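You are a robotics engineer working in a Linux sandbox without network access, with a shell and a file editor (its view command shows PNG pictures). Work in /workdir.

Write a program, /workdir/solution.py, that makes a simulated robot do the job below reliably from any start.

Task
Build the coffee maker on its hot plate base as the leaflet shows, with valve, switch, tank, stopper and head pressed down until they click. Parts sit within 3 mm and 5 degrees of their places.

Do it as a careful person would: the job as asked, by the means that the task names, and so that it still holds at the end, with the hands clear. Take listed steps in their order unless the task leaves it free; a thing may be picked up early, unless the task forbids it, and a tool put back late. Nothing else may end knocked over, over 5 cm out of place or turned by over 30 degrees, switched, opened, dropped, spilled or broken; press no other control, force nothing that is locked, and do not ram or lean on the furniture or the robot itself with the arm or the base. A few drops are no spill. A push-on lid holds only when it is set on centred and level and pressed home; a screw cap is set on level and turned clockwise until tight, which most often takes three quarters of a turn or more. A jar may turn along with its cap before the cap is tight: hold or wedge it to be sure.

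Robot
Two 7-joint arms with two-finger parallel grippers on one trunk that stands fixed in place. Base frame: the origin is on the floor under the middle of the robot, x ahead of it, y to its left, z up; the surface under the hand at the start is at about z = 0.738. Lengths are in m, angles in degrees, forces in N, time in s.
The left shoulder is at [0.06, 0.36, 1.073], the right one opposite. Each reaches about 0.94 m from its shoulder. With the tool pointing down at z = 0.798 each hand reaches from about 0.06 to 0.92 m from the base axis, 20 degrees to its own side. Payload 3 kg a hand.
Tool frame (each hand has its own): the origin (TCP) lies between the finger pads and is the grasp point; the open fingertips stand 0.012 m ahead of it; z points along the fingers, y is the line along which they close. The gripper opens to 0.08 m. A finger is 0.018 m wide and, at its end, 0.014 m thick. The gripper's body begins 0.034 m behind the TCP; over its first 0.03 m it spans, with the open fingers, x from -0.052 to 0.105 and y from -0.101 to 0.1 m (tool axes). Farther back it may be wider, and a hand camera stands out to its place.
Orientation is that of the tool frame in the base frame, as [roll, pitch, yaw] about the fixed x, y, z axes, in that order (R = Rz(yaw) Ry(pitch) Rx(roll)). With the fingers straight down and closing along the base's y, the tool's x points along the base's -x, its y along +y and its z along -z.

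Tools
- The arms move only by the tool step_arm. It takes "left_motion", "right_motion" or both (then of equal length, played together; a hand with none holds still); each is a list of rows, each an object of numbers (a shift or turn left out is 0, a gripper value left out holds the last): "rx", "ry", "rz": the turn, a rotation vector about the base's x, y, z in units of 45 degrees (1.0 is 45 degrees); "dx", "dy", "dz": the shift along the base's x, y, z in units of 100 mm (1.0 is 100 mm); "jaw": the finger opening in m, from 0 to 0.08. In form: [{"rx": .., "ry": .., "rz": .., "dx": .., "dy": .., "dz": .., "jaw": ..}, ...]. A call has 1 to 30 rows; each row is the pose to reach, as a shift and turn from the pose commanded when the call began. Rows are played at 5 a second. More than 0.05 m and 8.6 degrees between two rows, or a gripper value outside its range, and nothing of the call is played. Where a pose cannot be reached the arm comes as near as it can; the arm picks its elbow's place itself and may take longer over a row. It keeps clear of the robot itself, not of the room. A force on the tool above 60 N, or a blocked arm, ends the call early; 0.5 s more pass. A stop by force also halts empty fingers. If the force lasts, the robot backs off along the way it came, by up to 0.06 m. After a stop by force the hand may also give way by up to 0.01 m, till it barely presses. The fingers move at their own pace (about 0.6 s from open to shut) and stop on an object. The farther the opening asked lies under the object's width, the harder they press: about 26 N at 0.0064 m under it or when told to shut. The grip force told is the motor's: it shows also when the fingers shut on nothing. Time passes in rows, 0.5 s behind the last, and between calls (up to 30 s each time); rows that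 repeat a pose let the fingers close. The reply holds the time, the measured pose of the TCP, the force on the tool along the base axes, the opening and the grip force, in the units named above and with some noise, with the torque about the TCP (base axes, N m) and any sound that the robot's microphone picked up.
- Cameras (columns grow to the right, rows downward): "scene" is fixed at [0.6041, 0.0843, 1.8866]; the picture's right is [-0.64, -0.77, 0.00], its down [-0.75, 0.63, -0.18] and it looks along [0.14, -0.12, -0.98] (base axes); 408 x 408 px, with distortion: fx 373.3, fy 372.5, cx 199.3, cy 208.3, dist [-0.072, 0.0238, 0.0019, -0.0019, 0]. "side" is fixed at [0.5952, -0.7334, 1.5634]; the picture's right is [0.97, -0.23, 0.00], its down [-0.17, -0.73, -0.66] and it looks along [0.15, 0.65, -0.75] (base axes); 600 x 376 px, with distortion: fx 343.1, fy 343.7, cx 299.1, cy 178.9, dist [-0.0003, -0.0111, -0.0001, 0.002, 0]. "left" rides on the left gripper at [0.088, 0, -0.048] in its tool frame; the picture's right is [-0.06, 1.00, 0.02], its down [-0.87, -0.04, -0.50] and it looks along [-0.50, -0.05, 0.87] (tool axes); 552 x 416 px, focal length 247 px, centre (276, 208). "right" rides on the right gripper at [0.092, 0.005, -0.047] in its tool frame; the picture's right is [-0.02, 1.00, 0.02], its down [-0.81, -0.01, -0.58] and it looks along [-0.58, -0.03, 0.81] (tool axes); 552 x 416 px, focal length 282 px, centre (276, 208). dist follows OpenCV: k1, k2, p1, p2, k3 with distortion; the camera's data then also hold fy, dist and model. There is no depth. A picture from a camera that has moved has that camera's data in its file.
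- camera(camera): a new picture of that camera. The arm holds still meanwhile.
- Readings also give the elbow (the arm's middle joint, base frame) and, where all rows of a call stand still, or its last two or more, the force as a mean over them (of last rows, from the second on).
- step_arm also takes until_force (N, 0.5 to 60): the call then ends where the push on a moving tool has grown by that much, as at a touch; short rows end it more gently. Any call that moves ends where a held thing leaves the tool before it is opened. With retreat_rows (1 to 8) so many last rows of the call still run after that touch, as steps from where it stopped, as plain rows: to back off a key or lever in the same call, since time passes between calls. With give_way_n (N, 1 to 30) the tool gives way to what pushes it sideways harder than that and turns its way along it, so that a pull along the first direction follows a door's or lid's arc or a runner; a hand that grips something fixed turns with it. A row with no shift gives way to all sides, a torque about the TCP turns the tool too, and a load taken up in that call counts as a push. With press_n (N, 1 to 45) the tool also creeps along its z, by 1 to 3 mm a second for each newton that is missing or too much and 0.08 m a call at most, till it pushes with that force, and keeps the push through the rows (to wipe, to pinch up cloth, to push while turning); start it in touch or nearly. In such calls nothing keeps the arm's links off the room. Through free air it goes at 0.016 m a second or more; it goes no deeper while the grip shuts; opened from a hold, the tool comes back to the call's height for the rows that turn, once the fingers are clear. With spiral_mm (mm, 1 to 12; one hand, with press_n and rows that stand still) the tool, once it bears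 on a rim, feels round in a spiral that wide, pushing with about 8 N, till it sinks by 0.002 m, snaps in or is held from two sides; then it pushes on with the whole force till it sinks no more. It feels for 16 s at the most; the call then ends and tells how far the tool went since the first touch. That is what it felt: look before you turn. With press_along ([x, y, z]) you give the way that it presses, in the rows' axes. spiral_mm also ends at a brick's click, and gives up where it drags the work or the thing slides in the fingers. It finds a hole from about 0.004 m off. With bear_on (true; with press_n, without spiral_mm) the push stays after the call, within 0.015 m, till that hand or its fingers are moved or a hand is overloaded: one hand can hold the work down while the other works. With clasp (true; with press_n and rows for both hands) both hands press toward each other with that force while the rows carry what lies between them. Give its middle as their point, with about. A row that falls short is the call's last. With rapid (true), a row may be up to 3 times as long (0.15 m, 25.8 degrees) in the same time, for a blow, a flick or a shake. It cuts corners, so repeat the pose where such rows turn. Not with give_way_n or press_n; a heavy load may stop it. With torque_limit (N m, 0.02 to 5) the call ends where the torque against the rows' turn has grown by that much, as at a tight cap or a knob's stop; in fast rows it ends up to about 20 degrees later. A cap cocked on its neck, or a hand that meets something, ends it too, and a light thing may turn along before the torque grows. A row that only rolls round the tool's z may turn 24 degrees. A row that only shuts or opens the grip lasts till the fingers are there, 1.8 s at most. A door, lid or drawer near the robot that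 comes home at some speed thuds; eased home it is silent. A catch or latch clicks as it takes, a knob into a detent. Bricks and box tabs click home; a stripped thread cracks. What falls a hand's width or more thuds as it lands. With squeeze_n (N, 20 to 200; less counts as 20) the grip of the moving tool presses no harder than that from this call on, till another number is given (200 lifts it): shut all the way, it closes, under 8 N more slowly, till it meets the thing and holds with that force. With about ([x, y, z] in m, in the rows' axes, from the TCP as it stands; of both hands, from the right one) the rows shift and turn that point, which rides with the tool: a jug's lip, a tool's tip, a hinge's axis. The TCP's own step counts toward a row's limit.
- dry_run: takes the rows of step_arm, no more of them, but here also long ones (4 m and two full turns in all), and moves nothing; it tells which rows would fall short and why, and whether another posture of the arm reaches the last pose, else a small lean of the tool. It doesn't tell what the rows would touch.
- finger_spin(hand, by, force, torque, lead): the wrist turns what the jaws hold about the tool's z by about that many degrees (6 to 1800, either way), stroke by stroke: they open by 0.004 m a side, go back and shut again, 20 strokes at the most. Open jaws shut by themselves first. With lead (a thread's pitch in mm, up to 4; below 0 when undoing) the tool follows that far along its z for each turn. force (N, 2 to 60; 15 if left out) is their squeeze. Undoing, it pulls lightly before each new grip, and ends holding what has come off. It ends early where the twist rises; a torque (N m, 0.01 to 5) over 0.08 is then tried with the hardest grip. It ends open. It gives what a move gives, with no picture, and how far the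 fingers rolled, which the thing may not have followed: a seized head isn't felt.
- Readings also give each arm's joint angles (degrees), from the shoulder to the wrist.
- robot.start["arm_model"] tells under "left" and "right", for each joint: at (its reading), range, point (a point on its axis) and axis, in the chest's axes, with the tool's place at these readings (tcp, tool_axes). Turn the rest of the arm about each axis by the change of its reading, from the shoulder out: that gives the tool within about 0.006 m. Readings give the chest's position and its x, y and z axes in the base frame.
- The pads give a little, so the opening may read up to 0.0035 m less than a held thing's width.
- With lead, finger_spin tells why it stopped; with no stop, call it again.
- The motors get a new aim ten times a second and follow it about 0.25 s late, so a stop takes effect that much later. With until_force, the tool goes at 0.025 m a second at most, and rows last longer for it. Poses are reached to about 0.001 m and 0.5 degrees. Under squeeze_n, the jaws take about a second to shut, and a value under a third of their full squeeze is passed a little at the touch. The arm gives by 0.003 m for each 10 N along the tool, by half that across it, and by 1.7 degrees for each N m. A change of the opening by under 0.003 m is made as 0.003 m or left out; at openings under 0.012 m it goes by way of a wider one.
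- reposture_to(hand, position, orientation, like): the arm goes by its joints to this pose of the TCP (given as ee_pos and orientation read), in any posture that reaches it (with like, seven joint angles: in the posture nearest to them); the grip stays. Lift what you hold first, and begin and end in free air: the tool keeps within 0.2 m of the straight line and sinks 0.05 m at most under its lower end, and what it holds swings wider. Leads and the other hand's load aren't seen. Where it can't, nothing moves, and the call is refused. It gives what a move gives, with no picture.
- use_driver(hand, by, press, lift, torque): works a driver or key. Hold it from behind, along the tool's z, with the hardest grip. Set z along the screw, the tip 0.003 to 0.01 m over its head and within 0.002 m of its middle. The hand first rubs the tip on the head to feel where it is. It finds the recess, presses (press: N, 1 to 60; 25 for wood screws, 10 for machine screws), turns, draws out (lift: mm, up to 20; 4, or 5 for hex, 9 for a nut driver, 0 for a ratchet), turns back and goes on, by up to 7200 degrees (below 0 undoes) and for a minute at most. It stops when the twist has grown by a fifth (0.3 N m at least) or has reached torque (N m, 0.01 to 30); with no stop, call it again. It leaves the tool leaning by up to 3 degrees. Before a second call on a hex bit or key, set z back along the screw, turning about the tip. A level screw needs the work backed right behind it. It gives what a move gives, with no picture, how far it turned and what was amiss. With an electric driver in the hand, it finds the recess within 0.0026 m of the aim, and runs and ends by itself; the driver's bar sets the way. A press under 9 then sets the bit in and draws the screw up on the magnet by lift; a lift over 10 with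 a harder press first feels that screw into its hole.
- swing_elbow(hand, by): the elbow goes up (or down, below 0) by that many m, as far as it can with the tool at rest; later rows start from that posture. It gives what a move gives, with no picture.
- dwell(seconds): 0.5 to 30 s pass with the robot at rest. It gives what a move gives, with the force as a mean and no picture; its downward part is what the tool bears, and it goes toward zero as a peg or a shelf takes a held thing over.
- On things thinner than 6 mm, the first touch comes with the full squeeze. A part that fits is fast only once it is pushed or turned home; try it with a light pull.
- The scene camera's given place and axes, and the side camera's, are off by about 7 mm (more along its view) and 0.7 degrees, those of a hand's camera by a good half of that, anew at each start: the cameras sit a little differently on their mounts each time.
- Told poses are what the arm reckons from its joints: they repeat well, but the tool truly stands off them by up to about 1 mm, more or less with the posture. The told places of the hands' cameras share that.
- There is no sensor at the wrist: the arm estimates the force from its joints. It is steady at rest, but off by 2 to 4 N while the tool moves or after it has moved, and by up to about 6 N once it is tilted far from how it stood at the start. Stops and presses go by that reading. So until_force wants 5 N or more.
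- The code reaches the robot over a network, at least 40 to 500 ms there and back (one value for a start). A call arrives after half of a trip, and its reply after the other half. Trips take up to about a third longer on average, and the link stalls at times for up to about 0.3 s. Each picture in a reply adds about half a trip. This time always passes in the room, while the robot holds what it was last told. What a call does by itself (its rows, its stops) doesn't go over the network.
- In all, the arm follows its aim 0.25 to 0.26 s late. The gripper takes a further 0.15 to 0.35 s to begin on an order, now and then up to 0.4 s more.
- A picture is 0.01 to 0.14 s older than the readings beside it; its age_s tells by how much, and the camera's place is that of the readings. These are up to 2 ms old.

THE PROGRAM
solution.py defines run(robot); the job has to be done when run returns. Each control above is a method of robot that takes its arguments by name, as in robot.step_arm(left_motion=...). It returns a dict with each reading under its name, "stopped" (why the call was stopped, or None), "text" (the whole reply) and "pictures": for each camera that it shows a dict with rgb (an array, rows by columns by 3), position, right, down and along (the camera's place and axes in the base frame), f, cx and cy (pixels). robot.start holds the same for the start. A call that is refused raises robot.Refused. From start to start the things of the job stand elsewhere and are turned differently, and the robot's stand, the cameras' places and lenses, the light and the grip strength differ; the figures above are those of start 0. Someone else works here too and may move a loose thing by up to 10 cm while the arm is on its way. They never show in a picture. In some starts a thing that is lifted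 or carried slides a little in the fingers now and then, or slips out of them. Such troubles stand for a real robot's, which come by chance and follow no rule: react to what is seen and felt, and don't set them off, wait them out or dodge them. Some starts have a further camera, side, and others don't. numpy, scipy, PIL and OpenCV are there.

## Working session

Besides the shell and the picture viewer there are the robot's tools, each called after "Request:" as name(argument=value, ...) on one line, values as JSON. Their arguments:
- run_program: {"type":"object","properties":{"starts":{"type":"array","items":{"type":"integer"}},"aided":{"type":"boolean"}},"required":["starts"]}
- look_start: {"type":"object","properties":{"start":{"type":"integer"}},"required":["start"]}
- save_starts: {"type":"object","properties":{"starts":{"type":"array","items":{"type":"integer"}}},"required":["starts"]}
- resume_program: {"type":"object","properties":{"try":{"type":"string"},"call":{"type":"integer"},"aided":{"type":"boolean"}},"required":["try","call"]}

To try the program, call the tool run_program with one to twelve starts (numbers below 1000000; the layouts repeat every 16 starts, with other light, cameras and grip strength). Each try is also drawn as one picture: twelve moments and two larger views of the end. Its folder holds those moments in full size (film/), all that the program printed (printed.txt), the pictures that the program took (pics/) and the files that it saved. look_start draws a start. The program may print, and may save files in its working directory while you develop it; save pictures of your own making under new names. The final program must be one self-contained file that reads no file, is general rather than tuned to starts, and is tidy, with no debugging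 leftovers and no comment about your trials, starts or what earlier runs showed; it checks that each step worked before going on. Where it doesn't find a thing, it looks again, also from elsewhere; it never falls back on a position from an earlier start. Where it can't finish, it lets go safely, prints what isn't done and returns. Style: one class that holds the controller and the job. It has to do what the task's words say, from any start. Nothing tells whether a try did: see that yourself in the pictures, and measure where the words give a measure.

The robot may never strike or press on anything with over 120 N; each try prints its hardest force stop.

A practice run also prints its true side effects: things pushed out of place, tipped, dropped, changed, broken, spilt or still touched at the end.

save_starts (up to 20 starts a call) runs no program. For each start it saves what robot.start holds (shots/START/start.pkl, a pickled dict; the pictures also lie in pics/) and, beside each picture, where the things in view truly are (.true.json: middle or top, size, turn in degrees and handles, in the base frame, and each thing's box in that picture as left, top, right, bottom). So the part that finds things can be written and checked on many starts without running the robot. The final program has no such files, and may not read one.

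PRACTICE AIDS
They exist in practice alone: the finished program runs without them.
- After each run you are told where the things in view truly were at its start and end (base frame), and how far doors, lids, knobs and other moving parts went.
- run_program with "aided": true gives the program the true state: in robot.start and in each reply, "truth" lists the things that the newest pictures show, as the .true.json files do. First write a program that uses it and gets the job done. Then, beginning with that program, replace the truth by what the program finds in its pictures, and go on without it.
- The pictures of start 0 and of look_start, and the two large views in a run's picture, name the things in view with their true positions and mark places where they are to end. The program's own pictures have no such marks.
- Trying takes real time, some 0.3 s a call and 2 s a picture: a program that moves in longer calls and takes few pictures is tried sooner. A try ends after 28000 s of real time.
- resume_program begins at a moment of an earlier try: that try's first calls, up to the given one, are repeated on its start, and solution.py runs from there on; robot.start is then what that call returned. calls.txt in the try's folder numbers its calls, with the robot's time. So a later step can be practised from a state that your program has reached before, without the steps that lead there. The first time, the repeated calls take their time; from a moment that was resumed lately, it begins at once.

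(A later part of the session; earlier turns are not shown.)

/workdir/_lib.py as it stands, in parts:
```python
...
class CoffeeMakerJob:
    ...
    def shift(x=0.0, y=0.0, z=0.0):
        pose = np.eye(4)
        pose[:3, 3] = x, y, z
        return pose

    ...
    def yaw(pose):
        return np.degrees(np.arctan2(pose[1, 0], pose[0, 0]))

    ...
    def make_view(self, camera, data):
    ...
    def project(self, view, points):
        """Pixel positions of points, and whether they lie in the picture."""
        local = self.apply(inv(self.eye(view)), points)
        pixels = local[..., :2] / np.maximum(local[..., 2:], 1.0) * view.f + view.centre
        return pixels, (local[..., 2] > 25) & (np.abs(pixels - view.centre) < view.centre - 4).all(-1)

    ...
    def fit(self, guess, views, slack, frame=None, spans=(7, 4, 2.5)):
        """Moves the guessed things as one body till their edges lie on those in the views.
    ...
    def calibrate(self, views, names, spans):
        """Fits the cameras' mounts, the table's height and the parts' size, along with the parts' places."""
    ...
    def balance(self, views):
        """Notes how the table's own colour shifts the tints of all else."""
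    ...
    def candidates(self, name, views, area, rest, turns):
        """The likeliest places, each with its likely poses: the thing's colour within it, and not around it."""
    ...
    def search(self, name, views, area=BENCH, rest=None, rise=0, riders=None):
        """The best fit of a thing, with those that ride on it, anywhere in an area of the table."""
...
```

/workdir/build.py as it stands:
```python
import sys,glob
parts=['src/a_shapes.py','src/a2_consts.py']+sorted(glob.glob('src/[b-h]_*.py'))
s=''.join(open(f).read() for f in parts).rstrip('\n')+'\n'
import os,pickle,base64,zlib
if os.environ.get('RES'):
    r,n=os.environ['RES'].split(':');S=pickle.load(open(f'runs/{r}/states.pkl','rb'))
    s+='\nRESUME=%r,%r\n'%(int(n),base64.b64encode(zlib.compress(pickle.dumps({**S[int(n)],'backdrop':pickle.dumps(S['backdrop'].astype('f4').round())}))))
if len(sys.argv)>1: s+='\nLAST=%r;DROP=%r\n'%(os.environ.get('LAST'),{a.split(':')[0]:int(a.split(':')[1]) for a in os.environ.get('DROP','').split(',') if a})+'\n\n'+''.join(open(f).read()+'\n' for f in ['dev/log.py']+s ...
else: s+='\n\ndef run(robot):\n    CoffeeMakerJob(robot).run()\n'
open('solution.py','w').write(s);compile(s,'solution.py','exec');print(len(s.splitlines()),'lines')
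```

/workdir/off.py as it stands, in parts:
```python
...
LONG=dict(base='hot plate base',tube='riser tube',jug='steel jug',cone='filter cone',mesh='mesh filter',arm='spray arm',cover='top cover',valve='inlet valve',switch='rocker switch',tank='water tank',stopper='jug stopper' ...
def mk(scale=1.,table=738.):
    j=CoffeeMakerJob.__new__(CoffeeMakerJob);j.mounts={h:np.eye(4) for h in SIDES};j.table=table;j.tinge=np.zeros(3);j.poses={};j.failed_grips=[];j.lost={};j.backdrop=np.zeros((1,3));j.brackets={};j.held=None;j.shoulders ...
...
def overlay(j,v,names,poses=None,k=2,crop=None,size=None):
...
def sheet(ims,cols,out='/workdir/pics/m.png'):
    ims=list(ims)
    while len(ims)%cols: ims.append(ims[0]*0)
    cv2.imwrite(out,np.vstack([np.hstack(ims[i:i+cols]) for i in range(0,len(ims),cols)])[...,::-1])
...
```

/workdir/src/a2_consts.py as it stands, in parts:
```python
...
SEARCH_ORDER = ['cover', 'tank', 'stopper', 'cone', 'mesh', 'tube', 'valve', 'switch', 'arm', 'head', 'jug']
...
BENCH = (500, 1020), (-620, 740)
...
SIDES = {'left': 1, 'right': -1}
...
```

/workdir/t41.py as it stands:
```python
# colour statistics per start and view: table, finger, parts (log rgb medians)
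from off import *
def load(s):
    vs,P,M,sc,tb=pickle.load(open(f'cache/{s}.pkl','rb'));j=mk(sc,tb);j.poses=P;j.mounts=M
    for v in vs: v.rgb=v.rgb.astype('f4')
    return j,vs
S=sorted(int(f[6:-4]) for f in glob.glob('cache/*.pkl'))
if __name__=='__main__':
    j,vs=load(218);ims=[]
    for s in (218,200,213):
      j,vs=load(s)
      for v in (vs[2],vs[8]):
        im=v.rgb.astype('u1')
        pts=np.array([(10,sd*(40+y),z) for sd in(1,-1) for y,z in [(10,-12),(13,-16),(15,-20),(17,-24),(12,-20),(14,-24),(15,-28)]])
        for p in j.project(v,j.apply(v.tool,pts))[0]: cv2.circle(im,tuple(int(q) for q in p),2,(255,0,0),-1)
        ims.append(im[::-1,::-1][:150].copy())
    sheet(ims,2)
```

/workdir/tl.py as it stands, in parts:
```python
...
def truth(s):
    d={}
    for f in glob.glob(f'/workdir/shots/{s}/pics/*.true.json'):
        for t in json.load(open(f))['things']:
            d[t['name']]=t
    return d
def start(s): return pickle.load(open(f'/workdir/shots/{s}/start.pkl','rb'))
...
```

```bash
cd /workdir; cat /tmp/bash_jobs.1000/db7222050270/stderr | tail -5; cat > t45.py <<'E'
import pickle,numpy as np
o={**pickle.load(open('/tmp/r0.pkl','rb')),**pickle.load(open('/tmp/r1.pkl','rb'))}
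S=sorted({k[0] for k in o});N=list(dict.fromkeys(k[1] for k in o))
for n in N:
    for k in (0,1):
        A=np.array([o[s,n,k] for s in S]);r=A[:,2]/np.maximum(A[:,3],.01)
        print('%-8s'%n,k,'rank max %d  dist max %.0f (%d)  tint min %.2f (%d) med %.2f  ratio min %.2f (%d)'%(A[:,0].max(),A[:,1].max(),S[A[:,1].argmax()],A[:,2].min(),S[A[:,2].argmin()],np.median(A[:,2]),r.min(),S[r.argmin()]))
E
python3 t45.py; cat > t46.py <<'E'
from t41 import *
j,vs=load(138);ims=[overlay(j,v,['arm'],crop='arm',size=300) for v in vs if j.project(v,j.poses['arm'][:3,3])[1]]
j,vs=load(125);ims+=[overlay(j,v,['cone'],crop='cone',size=300) for v in vs if j.project(v,j.poses['cone'][:3,3])[1]]
sheet(ims,5)
E
OMP_NUM_THREADS=1 python3 t46.py
```

```text
base     0 rank max 4  dist max 54 (218)  tint min 0.16 (218) med 0.37  ratio min 0.74 (218)
base     1 rank max 4  dist max 11 (136)  tint min 0.25 (108) med 0.40  ratio min 0.87 (136)
cover    0 rank max 3  dist max 8 (110)  tint min 0.17 (218) med 0.36  ratio min 0.89 (169)
cover    1 rank max 2  dist max 8 (216)  tint min 0.21 (206) med 0.37  ratio min 0.88 (169)
tank     0 rank max 0  dist max 4 (221)  tint min 0.10 (161) med 0.24  ratio min 1.81 (171)
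tank     1 rank max 0  dist max 4 (120)  tint min 0.16 (211) med 0.27  ratio min 1.80 (171)
stopper  0 rank max 3  dist max 6 (211)  tint min 0.16 (218) med 0.41  ratio min 0.94 (218)
stopper  1 rank max 0  dist max 6 (211)  tint min 0.30 (125) med 0.43  ratio min 1.23 (108)
cone     0 rank max 3  dist max 8 (219)  tint min 0.10 (218) med 0.42  ratio min 0.45 (218)
cone     1 rank max 0  dist max 10 (211)  tint min 0.23 (206) med 0.44  ratio min 1.66 (116)
mesh     0 rank max 0  dist max 12 (146)  tint min 0.11 (109) med 0.17  ratio min 1.71 (110)
mesh     1 rank max 0  dist max 12 (146)  tint min 0.10 (109) med 0.18  ratio min 1.74 (110)
tube     0 rank max 0  dist max 5 (171)  tint min 0.09 (207) med 0.30  ratio min 2.14 (207)
tube     1 rank max 0  dist max 3 (220)  tint min 0.09 (207) med 0.31  ratio min 2.31 (207)
valve    0 rank max 0  dist max 4 (137)  tint min 0.16 (129) med 0.34  ratio min 2.03 (125)
valve    1 rank max 0  dist max 4 (137)  tint min 0.16 (150) med 0.35  ratio min 2.67 (129)
switch   0 rank max 0  dist max 3 (162)  tint min 0.20 (120) med 0.41  ratio min 10.91 (147)
switch   1 rank max 0  dist max 4 (114)  tint min 0.18 (120) med 0.41  ratio min 11.52 (147)
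arm      0 rank max 11  dist max 6 (138)  tint min 0.10 (218) med 0.46  ratio min 0.47 (218)
arm      1 rank max 7  dist max 7 (138)  tint min 0.24 (103) med 0.47  ratio min 0.62 (138)
head     0 rank max 0  dist max 7 (206)  tint min 0.16 (221) med 0.24  ratio min 1.37 (212)
head     1 rank max 0  dist max 10 (201)  tint min 0.15 (105) med 0.24  ratio min 1.38 (105)
jug      0 rank max 0  dist max 6 (203)  tint min 0.20 (218) med 0.32  ratio min 1.25 (147)
jug      1 rank max 0  dist max 6 (203)  tint min 0.24 (118) med 0.32  ratio min 1.29 (211)
```

View /workdir/pics/m.png

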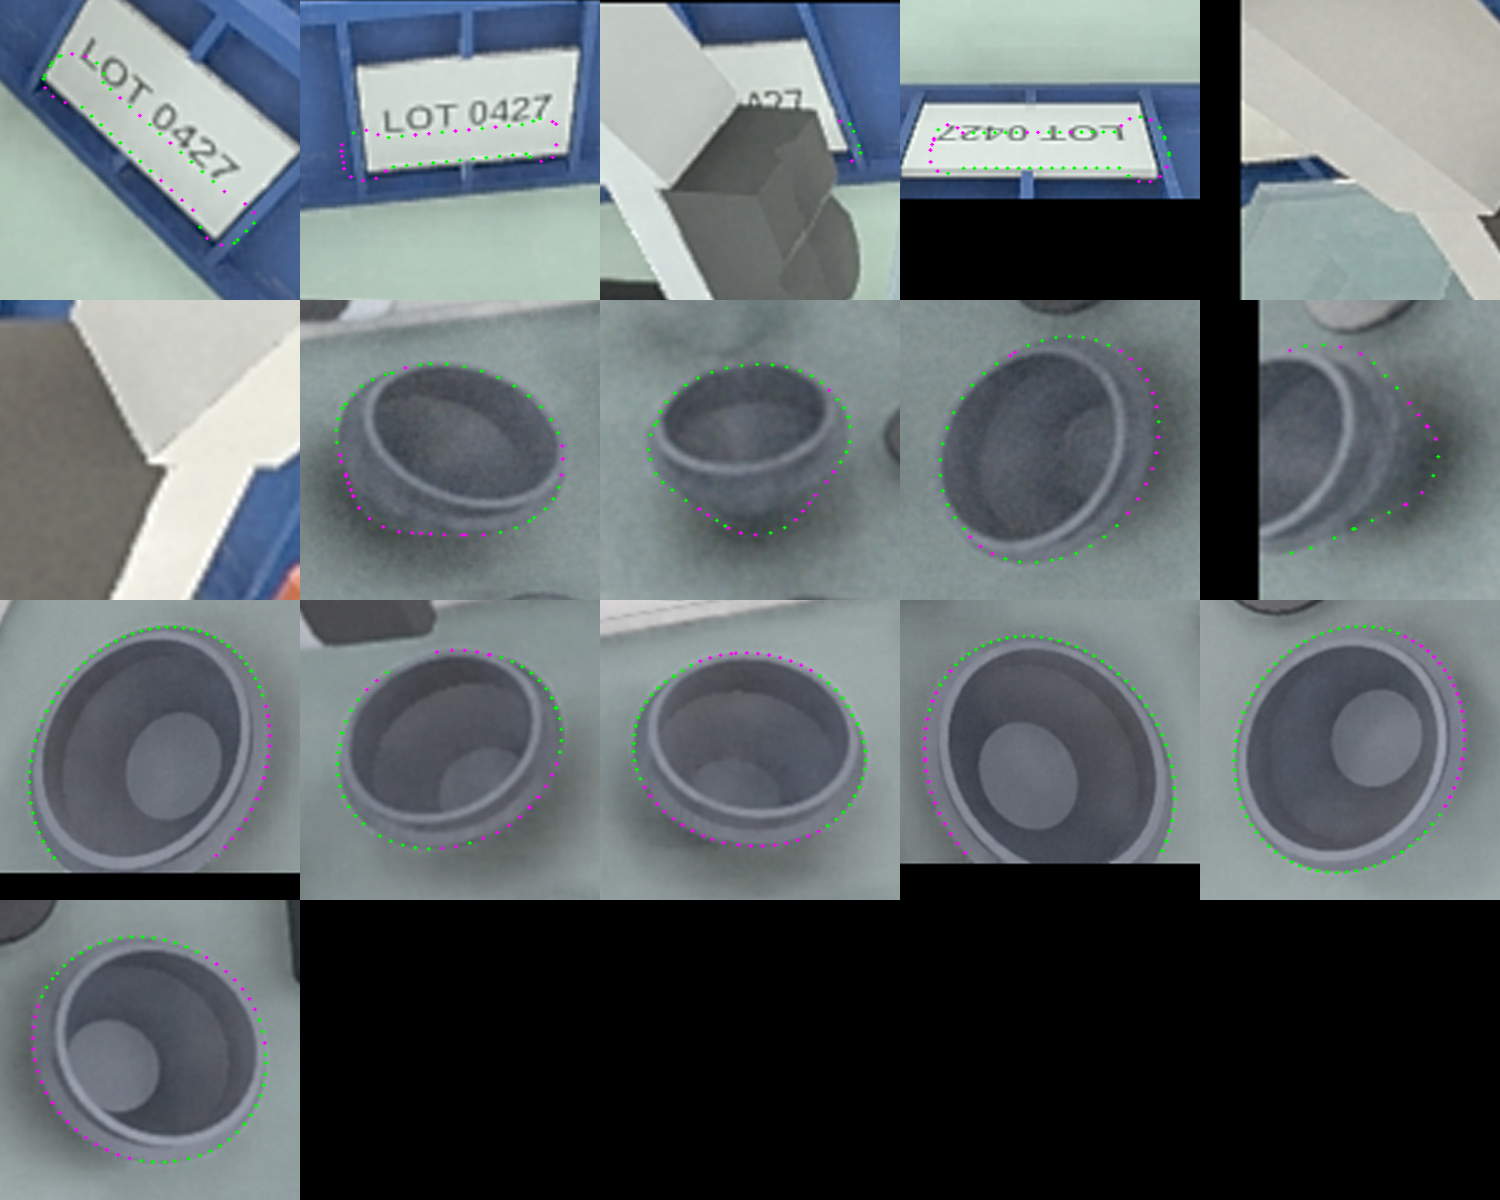

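```bash
cd /workdir; grep -m3 "search arm" runs/032_start138/log.txt; cat > t46.py <<'E'
from t41 import *
ims=[]
for s in (138,131,163,146):
    j,vs=load(s);print(s,'cached',j.poses['arm'][:2,3]);P=j.poses;j.poses={};j.balance(vs);j.poses={n:P[n] for n in ['base']+SEARCH_ORDER[:8]};print(j.tinge)
    for t,ps in list(j.candidates('arm',vs,BENCH,j.shift(z=j.table),np.arange(0,360,6)))[:9 if s==138 else 2]:
        F=[j.fit({'arm':p},vs,(6,6,0,0,0,8)) for p in ps];print('  %.2f'%t,ps[0][:2,3],[(round(f.score,2),f.count,round(j.yaw(f.pose))) for f in F][:5])
    f=j.search('arm',vs);j.poses['arm']=f.pose;print(f.score,f.pose[:2,3])
    ims+=[overlay(j,v,['arm'],crop='arm',size=300) for v in vs if j.project(v,j.poses['arm'][:3,3])[1]][-5:]
sheet(ims,5)
E
OMP_NUM_THREADS=1 python3 t46.py
```

```text
    search arm 0.56 149 [1021.1 445.9 735.3 -0.0 -0.0 101.3]
138 cached [1021.45  446.24]
[-0.02  0.01  0.03]
  0.40 [ 578. -161.] [(0.7, 504, -96), (0.51, 499, 84)]
  0.31 [ 578. -140.] [(0.51, 506, 85), (0.43, 509, -95)]
  0.29 [ 872. -302.] [(0.42, 276, -88), (0.39, 278, 92)]
  0.27 [ 575. -182.] [(0.48, 471, -97), (0.38, 474, 84)]
  0.27 [ 872. -446.] [(0.36, 209, -80), (0.39, 191, 100)]
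  0.27 [ 872. -350.] [(0.33, 250, 84), (0.3, 254, -96)]
  0.26 [ 581. -116.] [(0.44, 484, 85), (0.38, 498, -94)]
  0.25 [1016.  442.] [(0.56, 150, -78), (0.57, 149, 101)]
  0.24 [ 869. -275.] [(0.41, 291, -88), (0.37, 294, 92)]
0.6984424249728667 [ 577.45 -160.61]
131 cached [ 556.57 -295.53]
[-0.1   0.   -0.02]
  0.48 [ 557. -296.] [(0.6, 347, -95), (0.49, 340, 84)]
  0.34 [ 554. -317.] [(0.48, 333, -96), (0.37, 327, 82)]
0.603176336772163 [ 556.43 -295.73]
163 cached [ 555.47 -296.08]
[-0.08  0.01  0.03]
  0.45 [ 554. -296.] [(0.65, 339, -95), (0.46, 328, 84)]
  0.32 [ 554. -317.] [(0.51, 321, -96), (0.38, 305, 84)]
0.6509733827242208 [ 555.4  -296.25]
146 cached [ 600.26 -224.99]
[-0.07  0.01 -0.01]
  0.51 [ 599. -224.] [(0.66, 423, -98), (0.52, 441, 80)]
  0.36 [ 599. -245.] [(0.36, 409, 81), (0.44, 418, -99)]
0.6612436392960914 [ 600.24 -225.17]
```

View /workdir/pics/m.png

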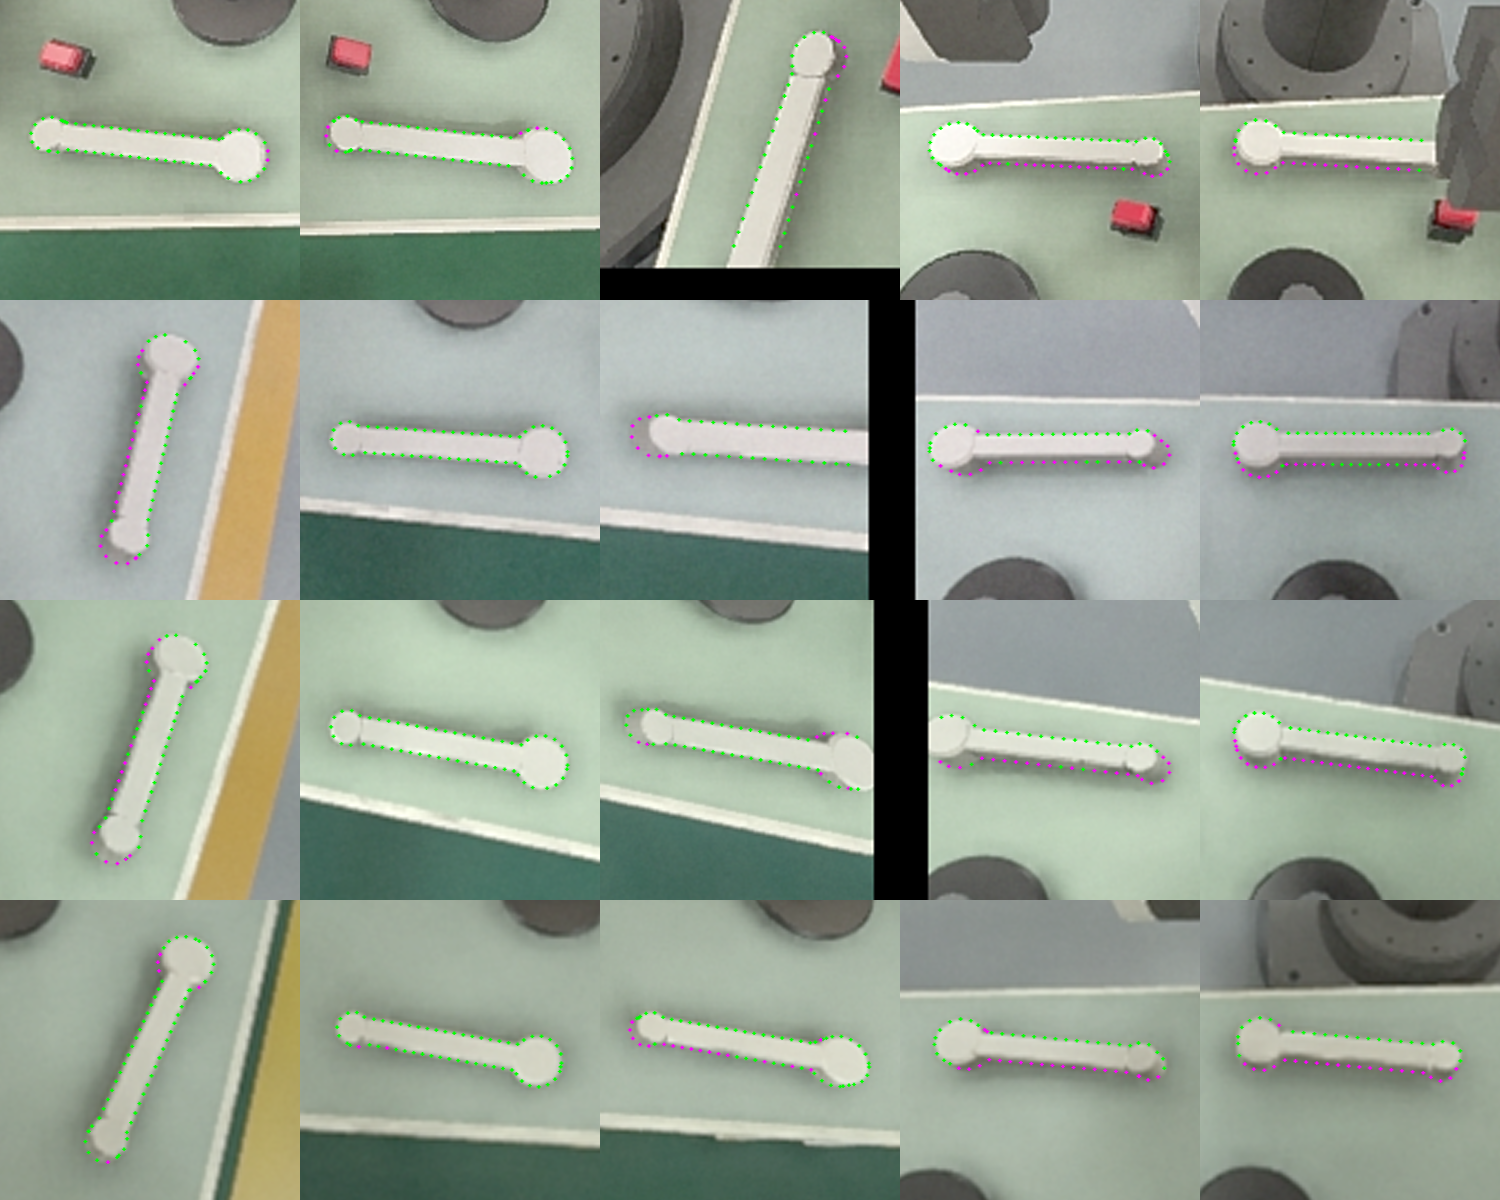

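Request:
save_starts(starts=[1020,1021,1022,1023,1024,1025,1026,1027,1028,1029,1030,1031,1032,1033,1034,1035,1036,1037,1038,1039])

```text
shots/1020: start.pkl, pics/000_scene.true.json, pics/000_right.true.json, pics/000_left.true.json, pics/000_side.true.json
shots/1021: start.pkl, pics/000_scene.true.json, pics/000_right.true.json, pics/000_left.true.json, pics/000_side.true.json
shots/1022: start.pkl, pics/000_scene.true.json, pics/000_right.true.json, pics/000_left.true.json, pics/000_side.true.json
shots/1023: start.pkl, pics/000_scene.true.json, pics/000_right.true.json, pics/000_left.true.json, pics/000_side.true.json
shots/1024: start.pkl, pics/000_scene.true.json, pics/000_right.true.json, pics/000_left.true.json, pics/000_side.true.json
shots/1025: start.pkl, pics/000_scene.true.json, pics/000_right.true.json, pics/000_left.true.json, pics/000_side.true.json
shots/1026: start.pkl, pics/000_scene.true.json, pics/000_right.true.json, pics/000_left.true.json, pics/000_side.true.json
shots/1027: start.pkl, pics/000_scene.true.json, pics/000_right.true.json, pics/000_left.true.json, pics/000_side.true.json
shots/1028: start.pkl, pics/000_scene.true.json, pics/000_right.true.json, pics/000_left.true.json, pics/000_side.true.json
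shots/1029: start.pkl, pics/000_scene.true.json, pics/000_right.true.json, pics/000_left.true.json, pics/000_side.true.json
shots/1030: start.pkl, pics/000_scene.true.json, pics/000_right.true.json, pics/000_left.true.json, pics/000_side.true.json
shots/1031: start.pkl, pics/000_scene.true.json, pics/000_right.true.json, pics/000_left.true.json, pics/000_side.true.json
shots/1032: start.pkl, pics/000_scene.true.json, pics/000_right.true.json, pics/000_left.true.json, pics/000_side.true.json
shots/1033: start.pkl, pics/000_scene.true.json, pics/000_right.true.json, pics/000_left.true.json, pics/000_side.true.json
shots/1034: start.pkl, pics/000_scene.true.json, pics/000_right.true.json, pics/000_left.true.json, pics/000_side.true.json
shots/1035: start.pkl, pics/000_scene.true.json, pics/000_right.true.json, pics/000_left.true.json, pics/000_side.true.json
shots/1036: start.pkl, pics/000_scene.true.json, pics/000_right.true.json, pics/000_left.true.json, pics/000_side.true.json
shots/1037: start.pkl, pics/000_scene.true.json, pics/000_right.true.json, pics/000_left.true.json, pics/000_side.true.json
shots/1038: start.pkl, pics/000_scene.true.json, pics/000_right.true.json, pics/000_left.true.json, pics/000_side.true.json
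shots/1039: start.pkl, pics/000_scene.true.json, pics/000_right.true.json, pics/000_left.true.json, pics/000_side.true.json
```

Request:
save_starts(starts=[1040,1041,1042,1043,1044,1045,1046,1047,1048,1049,1050,1051,1052,1053,1054,1055,1056,1057,1058,1059])

```text
shots/1040: start.pkl, pics/000_scene.true.json, pics/000_right.true.json, pics/000_left.true.json, pics/000_side.true.json
shots/1041: start.pkl, pics/000_scene.true.json, pics/000_right.true.json, pics/000_left.true.json, pics/000_side.true.json
shots/1042: start.pkl, pics/000_scene.true.json, pics/000_right.true.json, pics/000_left.true.json, pics/000_side.true.json
shots/1043: start.pkl, pics/000_scene.true.json, pics/000_right.true.json, pics/000_left.true.json, pics/000_side.true.json
shots/1044: start.pkl, pics/000_scene.true.json, pics/000_right.true.json, pics/000_left.true.json, pics/000_side.true.json
shots/1045: start.pkl, pics/000_scene.true.json, pics/000_right.true.json, pics/000_left.true.json, pics/000_side.true.json
shots/1046: start.pkl, pics/000_scene.true.json, pics/000_right.true.json, pics/000_left.true.json, pics/000_side.true.json
shots/1047: start.pkl, pics/000_scene.true.json, pics/000_right.true.json, pics/000_left.true.json, pics/000_side.true.json
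shots/1048: start.pkl, pics/000_scene.true.json, pics/000_right.true.json, pics/000_left.true.json, pics/000_side.true.json
shots/1049: start.pkl, pics/000_scene.true.json, pics/000_right.true.json, pics/000_left.true.json, pics/000_side.true.json
shots/1050: start.pkl, pics/000_scene.true.json, pics/000_right.true.json, pics/000_left.true.json, pics/000_side.true.json
shots/1051: start.pkl, pics/000_scene.true.json, pics/000_right.true.json, pics/000_left.true.json, pics/000_side.true.json
shots/1052: start.pkl, pics/000_scene.true.json, pics/000_right.true.json, pics/000_left.true.json, pics/000_side.true.json
shots/1053: start.pkl, pics/000_scene.true.json, pics/000_right.true.json, pics/000_left.true.json, pics/000_side.true.json
shots/1054: start.pkl, pics/000_scene.true.json, pics/000_right.true.json, pics/000_left.true.json, pics/000_side.true.json
shots/1055: start.pkl, pics/000_scene.true.json, pics/000_right.true.json, pics/000_left.true.json, pics/000_side.true.json
shots/1056: start.pkl, pics/000_scene.true.json, pics/000_right.true.json, pics/000_left.true.json, pics/000_side.true.json
shots/1057: start.pkl, pics/000_scene.true.json, pics/000_right.true.json, pics/000_left.true.json, pics/000_side.true.json
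shots/1058: start.pkl, pics/000_scene.true.json, pics/000_right.true.json, pics/000_left.true.json, pics/000_side.true.json
shots/1059: start.pkl, pics/000_scene.true.json, pics/000_right.true.json, pics/000_left.true.json, pics/000_side.true.json
```

Request:
save_starts(starts=[1060,1061,1062,1063,1064,1065,1066,1067,1068,1069,1070,1071,1072,1073,1074,1075,1076,1077,1078,1079])

```text
shots/1060: start.pkl, pics/000_scene.true.json, pics/000_right.true.json, pics/000_left.true.json, pics/000_side.true.json
shots/1061: start.pkl, pics/000_scene.true.json, pics/000_right.true.json, pics/000_left.true.json, pics/000_side.true.json
shots/1062: start.pkl, pics/000_scene.true.json, pics/000_right.true.json, pics/000_left.true.json, pics/000_side.true.json
shots/1063: start.pkl, pics/000_scene.true.json, pics/000_right.true.json, pics/000_left.true.json, pics/000_side.true.json
shots/1064: start.pkl, pics/000_scene.true.json, pics/000_right.true.json, pics/000_left.true.json, pics/000_side.true.json
shots/1065: start.pkl, pics/000_scene.true.json, pics/000_right.true.json, pics/000_left.true.json, pics/000_side.true.json
shots/1066: start.pkl, pics/000_scene.true.json, pics/000_right.true.json, pics/000_left.true.json, pics/000_side.true.json
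shots/1067: start.pkl, pics/000_scene.true.json, pics/000_right.true.json, pics/000_left.true.json, pics/000_side.true.json
shots/1068: start.pkl, pics/000_scene.true.json, pics/000_right.true.json, pics/000_left.true.json, pics/000_side.true.json
shots/1069: start.pkl, pics/000_scene.true.json, pics/000_right.true.json, pics/000_left.true.json, pics/000_side.true.json
shots/1070: start.pkl, pics/000_scene.true.json, pics/000_right.true.json, pics/000_left.true.json, pics/000_side.true.json
shots/1071: start.pkl, pics/000_scene.true.json, pics/000_right.true.json, pics/000_left.true.json, pics/000_side.true.json
shots/1072: start.pkl, pics/000_scene.true.json, pics/000_right.true.json, pics/000_left.true.json, pics/000_side.true.json
shots/1073: start.pkl, pics/000_scene.true.json, pics/000_right.true.json, pics/000_left.true.json, pics/000_side.true.json
shots/1074: start.pkl, pics/000_scene.true.json, pics/000_right.true.json, pics/000_left.true.json, pics/000_side.true.json
shots/1075: start.pkl, pics/000_scene.true.json, pics/000_right.true.json, pics/000_left.true.json, pics/000_side.true.json
shots/1076: start.pkl, pics/000_scene.true.json, pics/000_right.true.json, pics/000_left.true.json, pics/000_side.true.json
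shots/1077: start.pkl, pics/000_scene.true.json, pics/000_right.true.json, pics/000_left.true.json, pics/000_side.true.json
shots/1078: start.pkl, pics/000_scene.true.json, pics/000_right.true.json, pics/000_left.true.json, pics/000_side.true.json
shots/1079: start.pkl, pics/000_scene.true.json, pics/000_right.true.json, pics/000_left.true.json, pics/000_side.true.json
```

Request:
save_starts(starts=[1080,1081,1082,1083,1084,1085,1086,1087,1088,1089,1090,1091,1092,1093,1094,1095,1096,1097,1098,1099])

```text
shots/1080: start.pkl, pics/000_scene.true.json, pics/000_right.true.json, pics/000_left.true.json, pics/000_side.true.json
shots/1081: start.pkl, pics/000_scene.true.json, pics/000_right.true.json, pics/000_left.true.json, pics/000_side.true.json
shots/1082: start.pkl, pics/000_scene.true.json, pics/000_right.true.json, pics/000_left.true.json, pics/000_side.true.json
shots/1083: start.pkl, pics/000_scene.true.json, pics/000_right.true.json, pics/000_left.true.json, pics/000_side.true.json
shots/1084: start.pkl, pics/000_scene.true.json, pics/000_right.true.json, pics/000_left.true.json, pics/000_side.true.json
shots/1085: start.pkl, pics/000_scene.true.json, pics/000_right.true.json, pics/000_left.true.json, pics/000_side.true.json
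shots/1086: start.pkl, pics/000_scene.true.json, pics/000_right.true.json, pics/000_left.true.json, pics/000_side.true.json
shots/1087: start.pkl, pics/000_scene.true.json, pics/000_right.true.json, pics/000_left.true.json, pics/000_side.true.json
shots/1088: start.pkl, pics/000_scene.true.json, pics/000_right.true.json, pics/000_left.true.json, pics/000_side.true.json
shots/1089: start.pkl, pics/000_scene.true.json, pics/000_right.true.json, pics/000_left.true.json, pics/000_side.true.json
shots/1090: start.pkl, pics/000_scene.true.json, pics/000_right.true.json, pics/000_left.true.json, pics/000_side.true.json
shots/1091: start.pkl, pics/000_scene.true.json, pics/000_right.true.json, pics/000_left.true.json, pics/000_side.true.json
shots/1092: start.pkl, pics/000_scene.true.json, pics/000_right.true.json, pics/000_left.true.json, pics/000_side.true.json
shots/1093: start.pkl, pics/000_scene.true.json, pics/000_right.true.json, pics/000_left.true.json, pics/000_side.true.json
shots/1094: start.pkl, pics/000_scene.true.json, pics/000_right.true.json, pics/000_left.true.json, pics/000_side.true.json
shots/1095: start.pkl, pics/000_scene.true.json, pics/000_right.true.json, pics/000_left.true.json, pics/000_side.true.json
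shots/1096: start.pkl, pics/000_scene.true.json, pics/000_right.true.json, pics/000_left.true.json, pics/000_side.true.json
shots/1097: start.pkl, pics/000_scene.true.json, pics/000_right.true.json, pics/000_left.true.json, pics/000_side.true.json
shots/1098: start.pkl, pics/000_scene.true.json, pics/000_right.true.json, pics/000_left.true.json, pics/000_side.true.json
shots/1099: start.pkl, pics/000_scene.true.json, pics/000_right.true.json, pics/000_left.true.json, pics/000_side.true.json
```

```bash
cd /workdir; cat > t47.py <<'E'
from off import *
rows=[];S=list(range(1000,1100))+[218]
for s in S:
    st=tl.start(s);j=mk();j.reply=st;vs=[j.make_view(h,st['pictures'][h]) for h in SIDES];T=tl.truth(s)
    pad=j.calibrate(vs*3,[],(24,24,12,6,3));j.balance(vs)
    g=[v.rgb.mean(2) for v in vs]
    rows.append([*j.tinge,pad,min(np.median(x) for x in g),max(np.median(x) for x in g),max(np.median(abs(x-cv2.blur(x,(3,3)))) for x in g),min(v.f for v in vs),max(v.f for v in vs),T[LONG['base']]['size'][0]/.211,T[LONG['base']]['foot_top_z'][0]*1000,max(np.linalg.norm(m[:3,3]) for m in j.mounts.values()),min(np.percentile(abs(cv2.Laplacian(cv2.blur(x,(2,2)),-1)),99.5)/np.median(x) for x in g)])
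R=np.array(rows)
for i,n in enumerate('bright red blue pad dark light noise fmin fmax scale table mount sharp'.split()):
    o=np.argsort(R[:,i]);print('%-7s'%n,*['%d:%.3g'%(S[k],R[k,i]) for k in o[:3]],'| med %.3g |'%np.median(R[:,i]),*['%d:%.3g'%(S[k],R[k,i]) for k in o[-3:]])
E
OMP_NUM_THREADS=1 python3 t47.py; cat dev/log.py | head -60
```

```text
bright  1011:-0.186 1007:-0.153 1045:-0.129 | med -0.009 | 1012:0.143 1002:0.148 1032:0.154
red     1081:-0.028 1025:-0.0251 1015:-0.0248 | med -0.00173 | 1098:0.0339 1032:0.0364 1073:0.042
blue    1040:-0.0418 1080:-0.0334 1084:-0.0332 | med 0.00413 | 218:0.0469 1086:0.0475 1098:0.0582
pad     1086:0.536 1084:0.552 1028:0.573 | med 0.908 | 1015:1 1007:1 1088:1
dark    1003:52 1073:55.7 1032:58 | med 102 | 1007:129 1058:133 1079:137
light   1022:83.3 1073:87 1069:87.7 | med 118 | 1079:153 1039:160 1026:161
noise   1058:0.593 1083:0.593 1034:0.63 | med 1.11 | 1015:1.59 1021:1.59 1066:1.74
fmin    1089:238 1054:238 1079:239 | med 254 | 1042:288 1003:289 1043:300
fmax    1089:240 1034:244 1074:245 | med 281 | 1041:299 1080:301 1043:301
scale   1012:0.953 1010:0.953 1026:0.953 | med 0.981 | 1004:1.02 1068:1.02 1084:1.02
table   1006:732 1004:732 1020:732 | med 736 | 1012:749 1076:749 1092:749
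mount   218:2.15 1041:2.63 1074:2.93 | med 6.48 | 1066:10.5 1014:13 1010:13.6
sharp   1038:0.244 1077:0.259 1045:0.268 | med 0.455 | 1037:0.705 1029:0.72 1084:0.727
import pickle,time,traceback
np.set_printoptions(precision=2,suppress=True,linewidth=200)
LONG=dict(base='hot plate base',tube='riser tube',jug='steel jug',cone='filter cone',mesh='mesh filter',arm='spray arm',cover='top cover',valve='inlet valve',switch='rocker switch',tank='water tank',stopper='jug stopper',head='brew head')
def f1(v): return '['+' '.join('%.1f'%a for a in np.ravel(v))+']'
class Logged(CoffeeMakerJob):
    def __init__(s,robot):
        s.n=0;s.out=open('log.txt','w');s.full=open('texts.txt','w');s.truth={t['name']:t for t in robot.start.get('truth',[])};s.t0=time.process_time();s.states={}
        robot.start.setdefault('arm_model',{h:{'point':[[.06,.36*g,0]]} for h,g in SIDES.items()})
        super().__init__(robot);s.resumed='RESUME' in globals()
        if s.resumed:
            import base64,zlib
            s.n=RESUME[0];vars(s).update({k:pickle.loads(v) for k,v in pickle.loads(zlib.decompress(base64.b64decode(RESUME[1]))).items()});s.set_scale(s.scale)
            if s.held and not hasattr(s.held,'sag'): s.held.sag=75*(s.held.name=='arm')
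    def log(s,*a): print(*a,file=s.out,flush=True)
    def six(s,p): return f1(np.r_[p[:3,3],s.rotation(p)])
    def call(s,control,**a):
        s.states[s.n]={k:pickle.dumps(v) for k,v in vars(s).items() if k in('poses','mounts','scale','table','built','held','brackets','aims','lost','room','clicked')}
        s.states[s.n]['reply']=pickle.dumps({k:v for k,v in s.reply.items() if k!='pictures'})
        s.states['backdrop']=s.backdrop
        r=super().call(control,**a);s.n+=1
        print(s.n,control,r['text'],file=s.full,flush=True)
        for t in r.get('truth',[]): s.truth[t['name']]=t
        h=a.get('hand') or ('left' if 'left_motion' in a else 'right')
        extra={k:v for k,v in r.items() if not k.startswith(('left','right','chest')) and k not in('text','time','pictures','truth') and v}
        if 'stopped' in extra: extra['stopped']=extra['stopped'].split('): ',1)[-1].replace('the force on the tool changed by as much as was asked','TOUCH').split('; the commanded')[0]
        if control=='camera': s.log('  #%d cam'%s.n,a['camera'],extra or '')
        elif control=='dry_run': s.log('  #%d dry'%s.n,extra)
        else:
            rows=a.get(h+'_motion',[{}])
            s.log('  #%d'%s.n,control[:4],h[0],len(rows),f1([rows[-1].get(k,0)*100 for k in('dx','dy','dz')]),{k:v for k,v in a.items() if 'motion' not in k and control=='step_arm'} or '','->',f1(s.tool(h)[:3,3]),'F',f1(s.force(h)),'w%.1f'%s.width(h),'g%.0f'%r[h+'_finger_force'],'q',*[int(q) for q in r[h+'_joint angles'][2:]],extra or '')
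        return r
    def dump(s): pickle.dump(s.states,open('states.pkl','wb'))
    def true_pose(s,n):
        t=s.truth[LONG[n]];c=s.models[n].centre
        return s.shift(*np.array(t['centre'])*1000)@s.turn(z=t['yaw'])@s.shift(*-c)
```

```bash
cd /workdir; sed -i "s/'room','clicked')/'room','clicked','tinge')/" dev/log.py; python3 build.py dev/x3.py
```

```text
1923 lines
```

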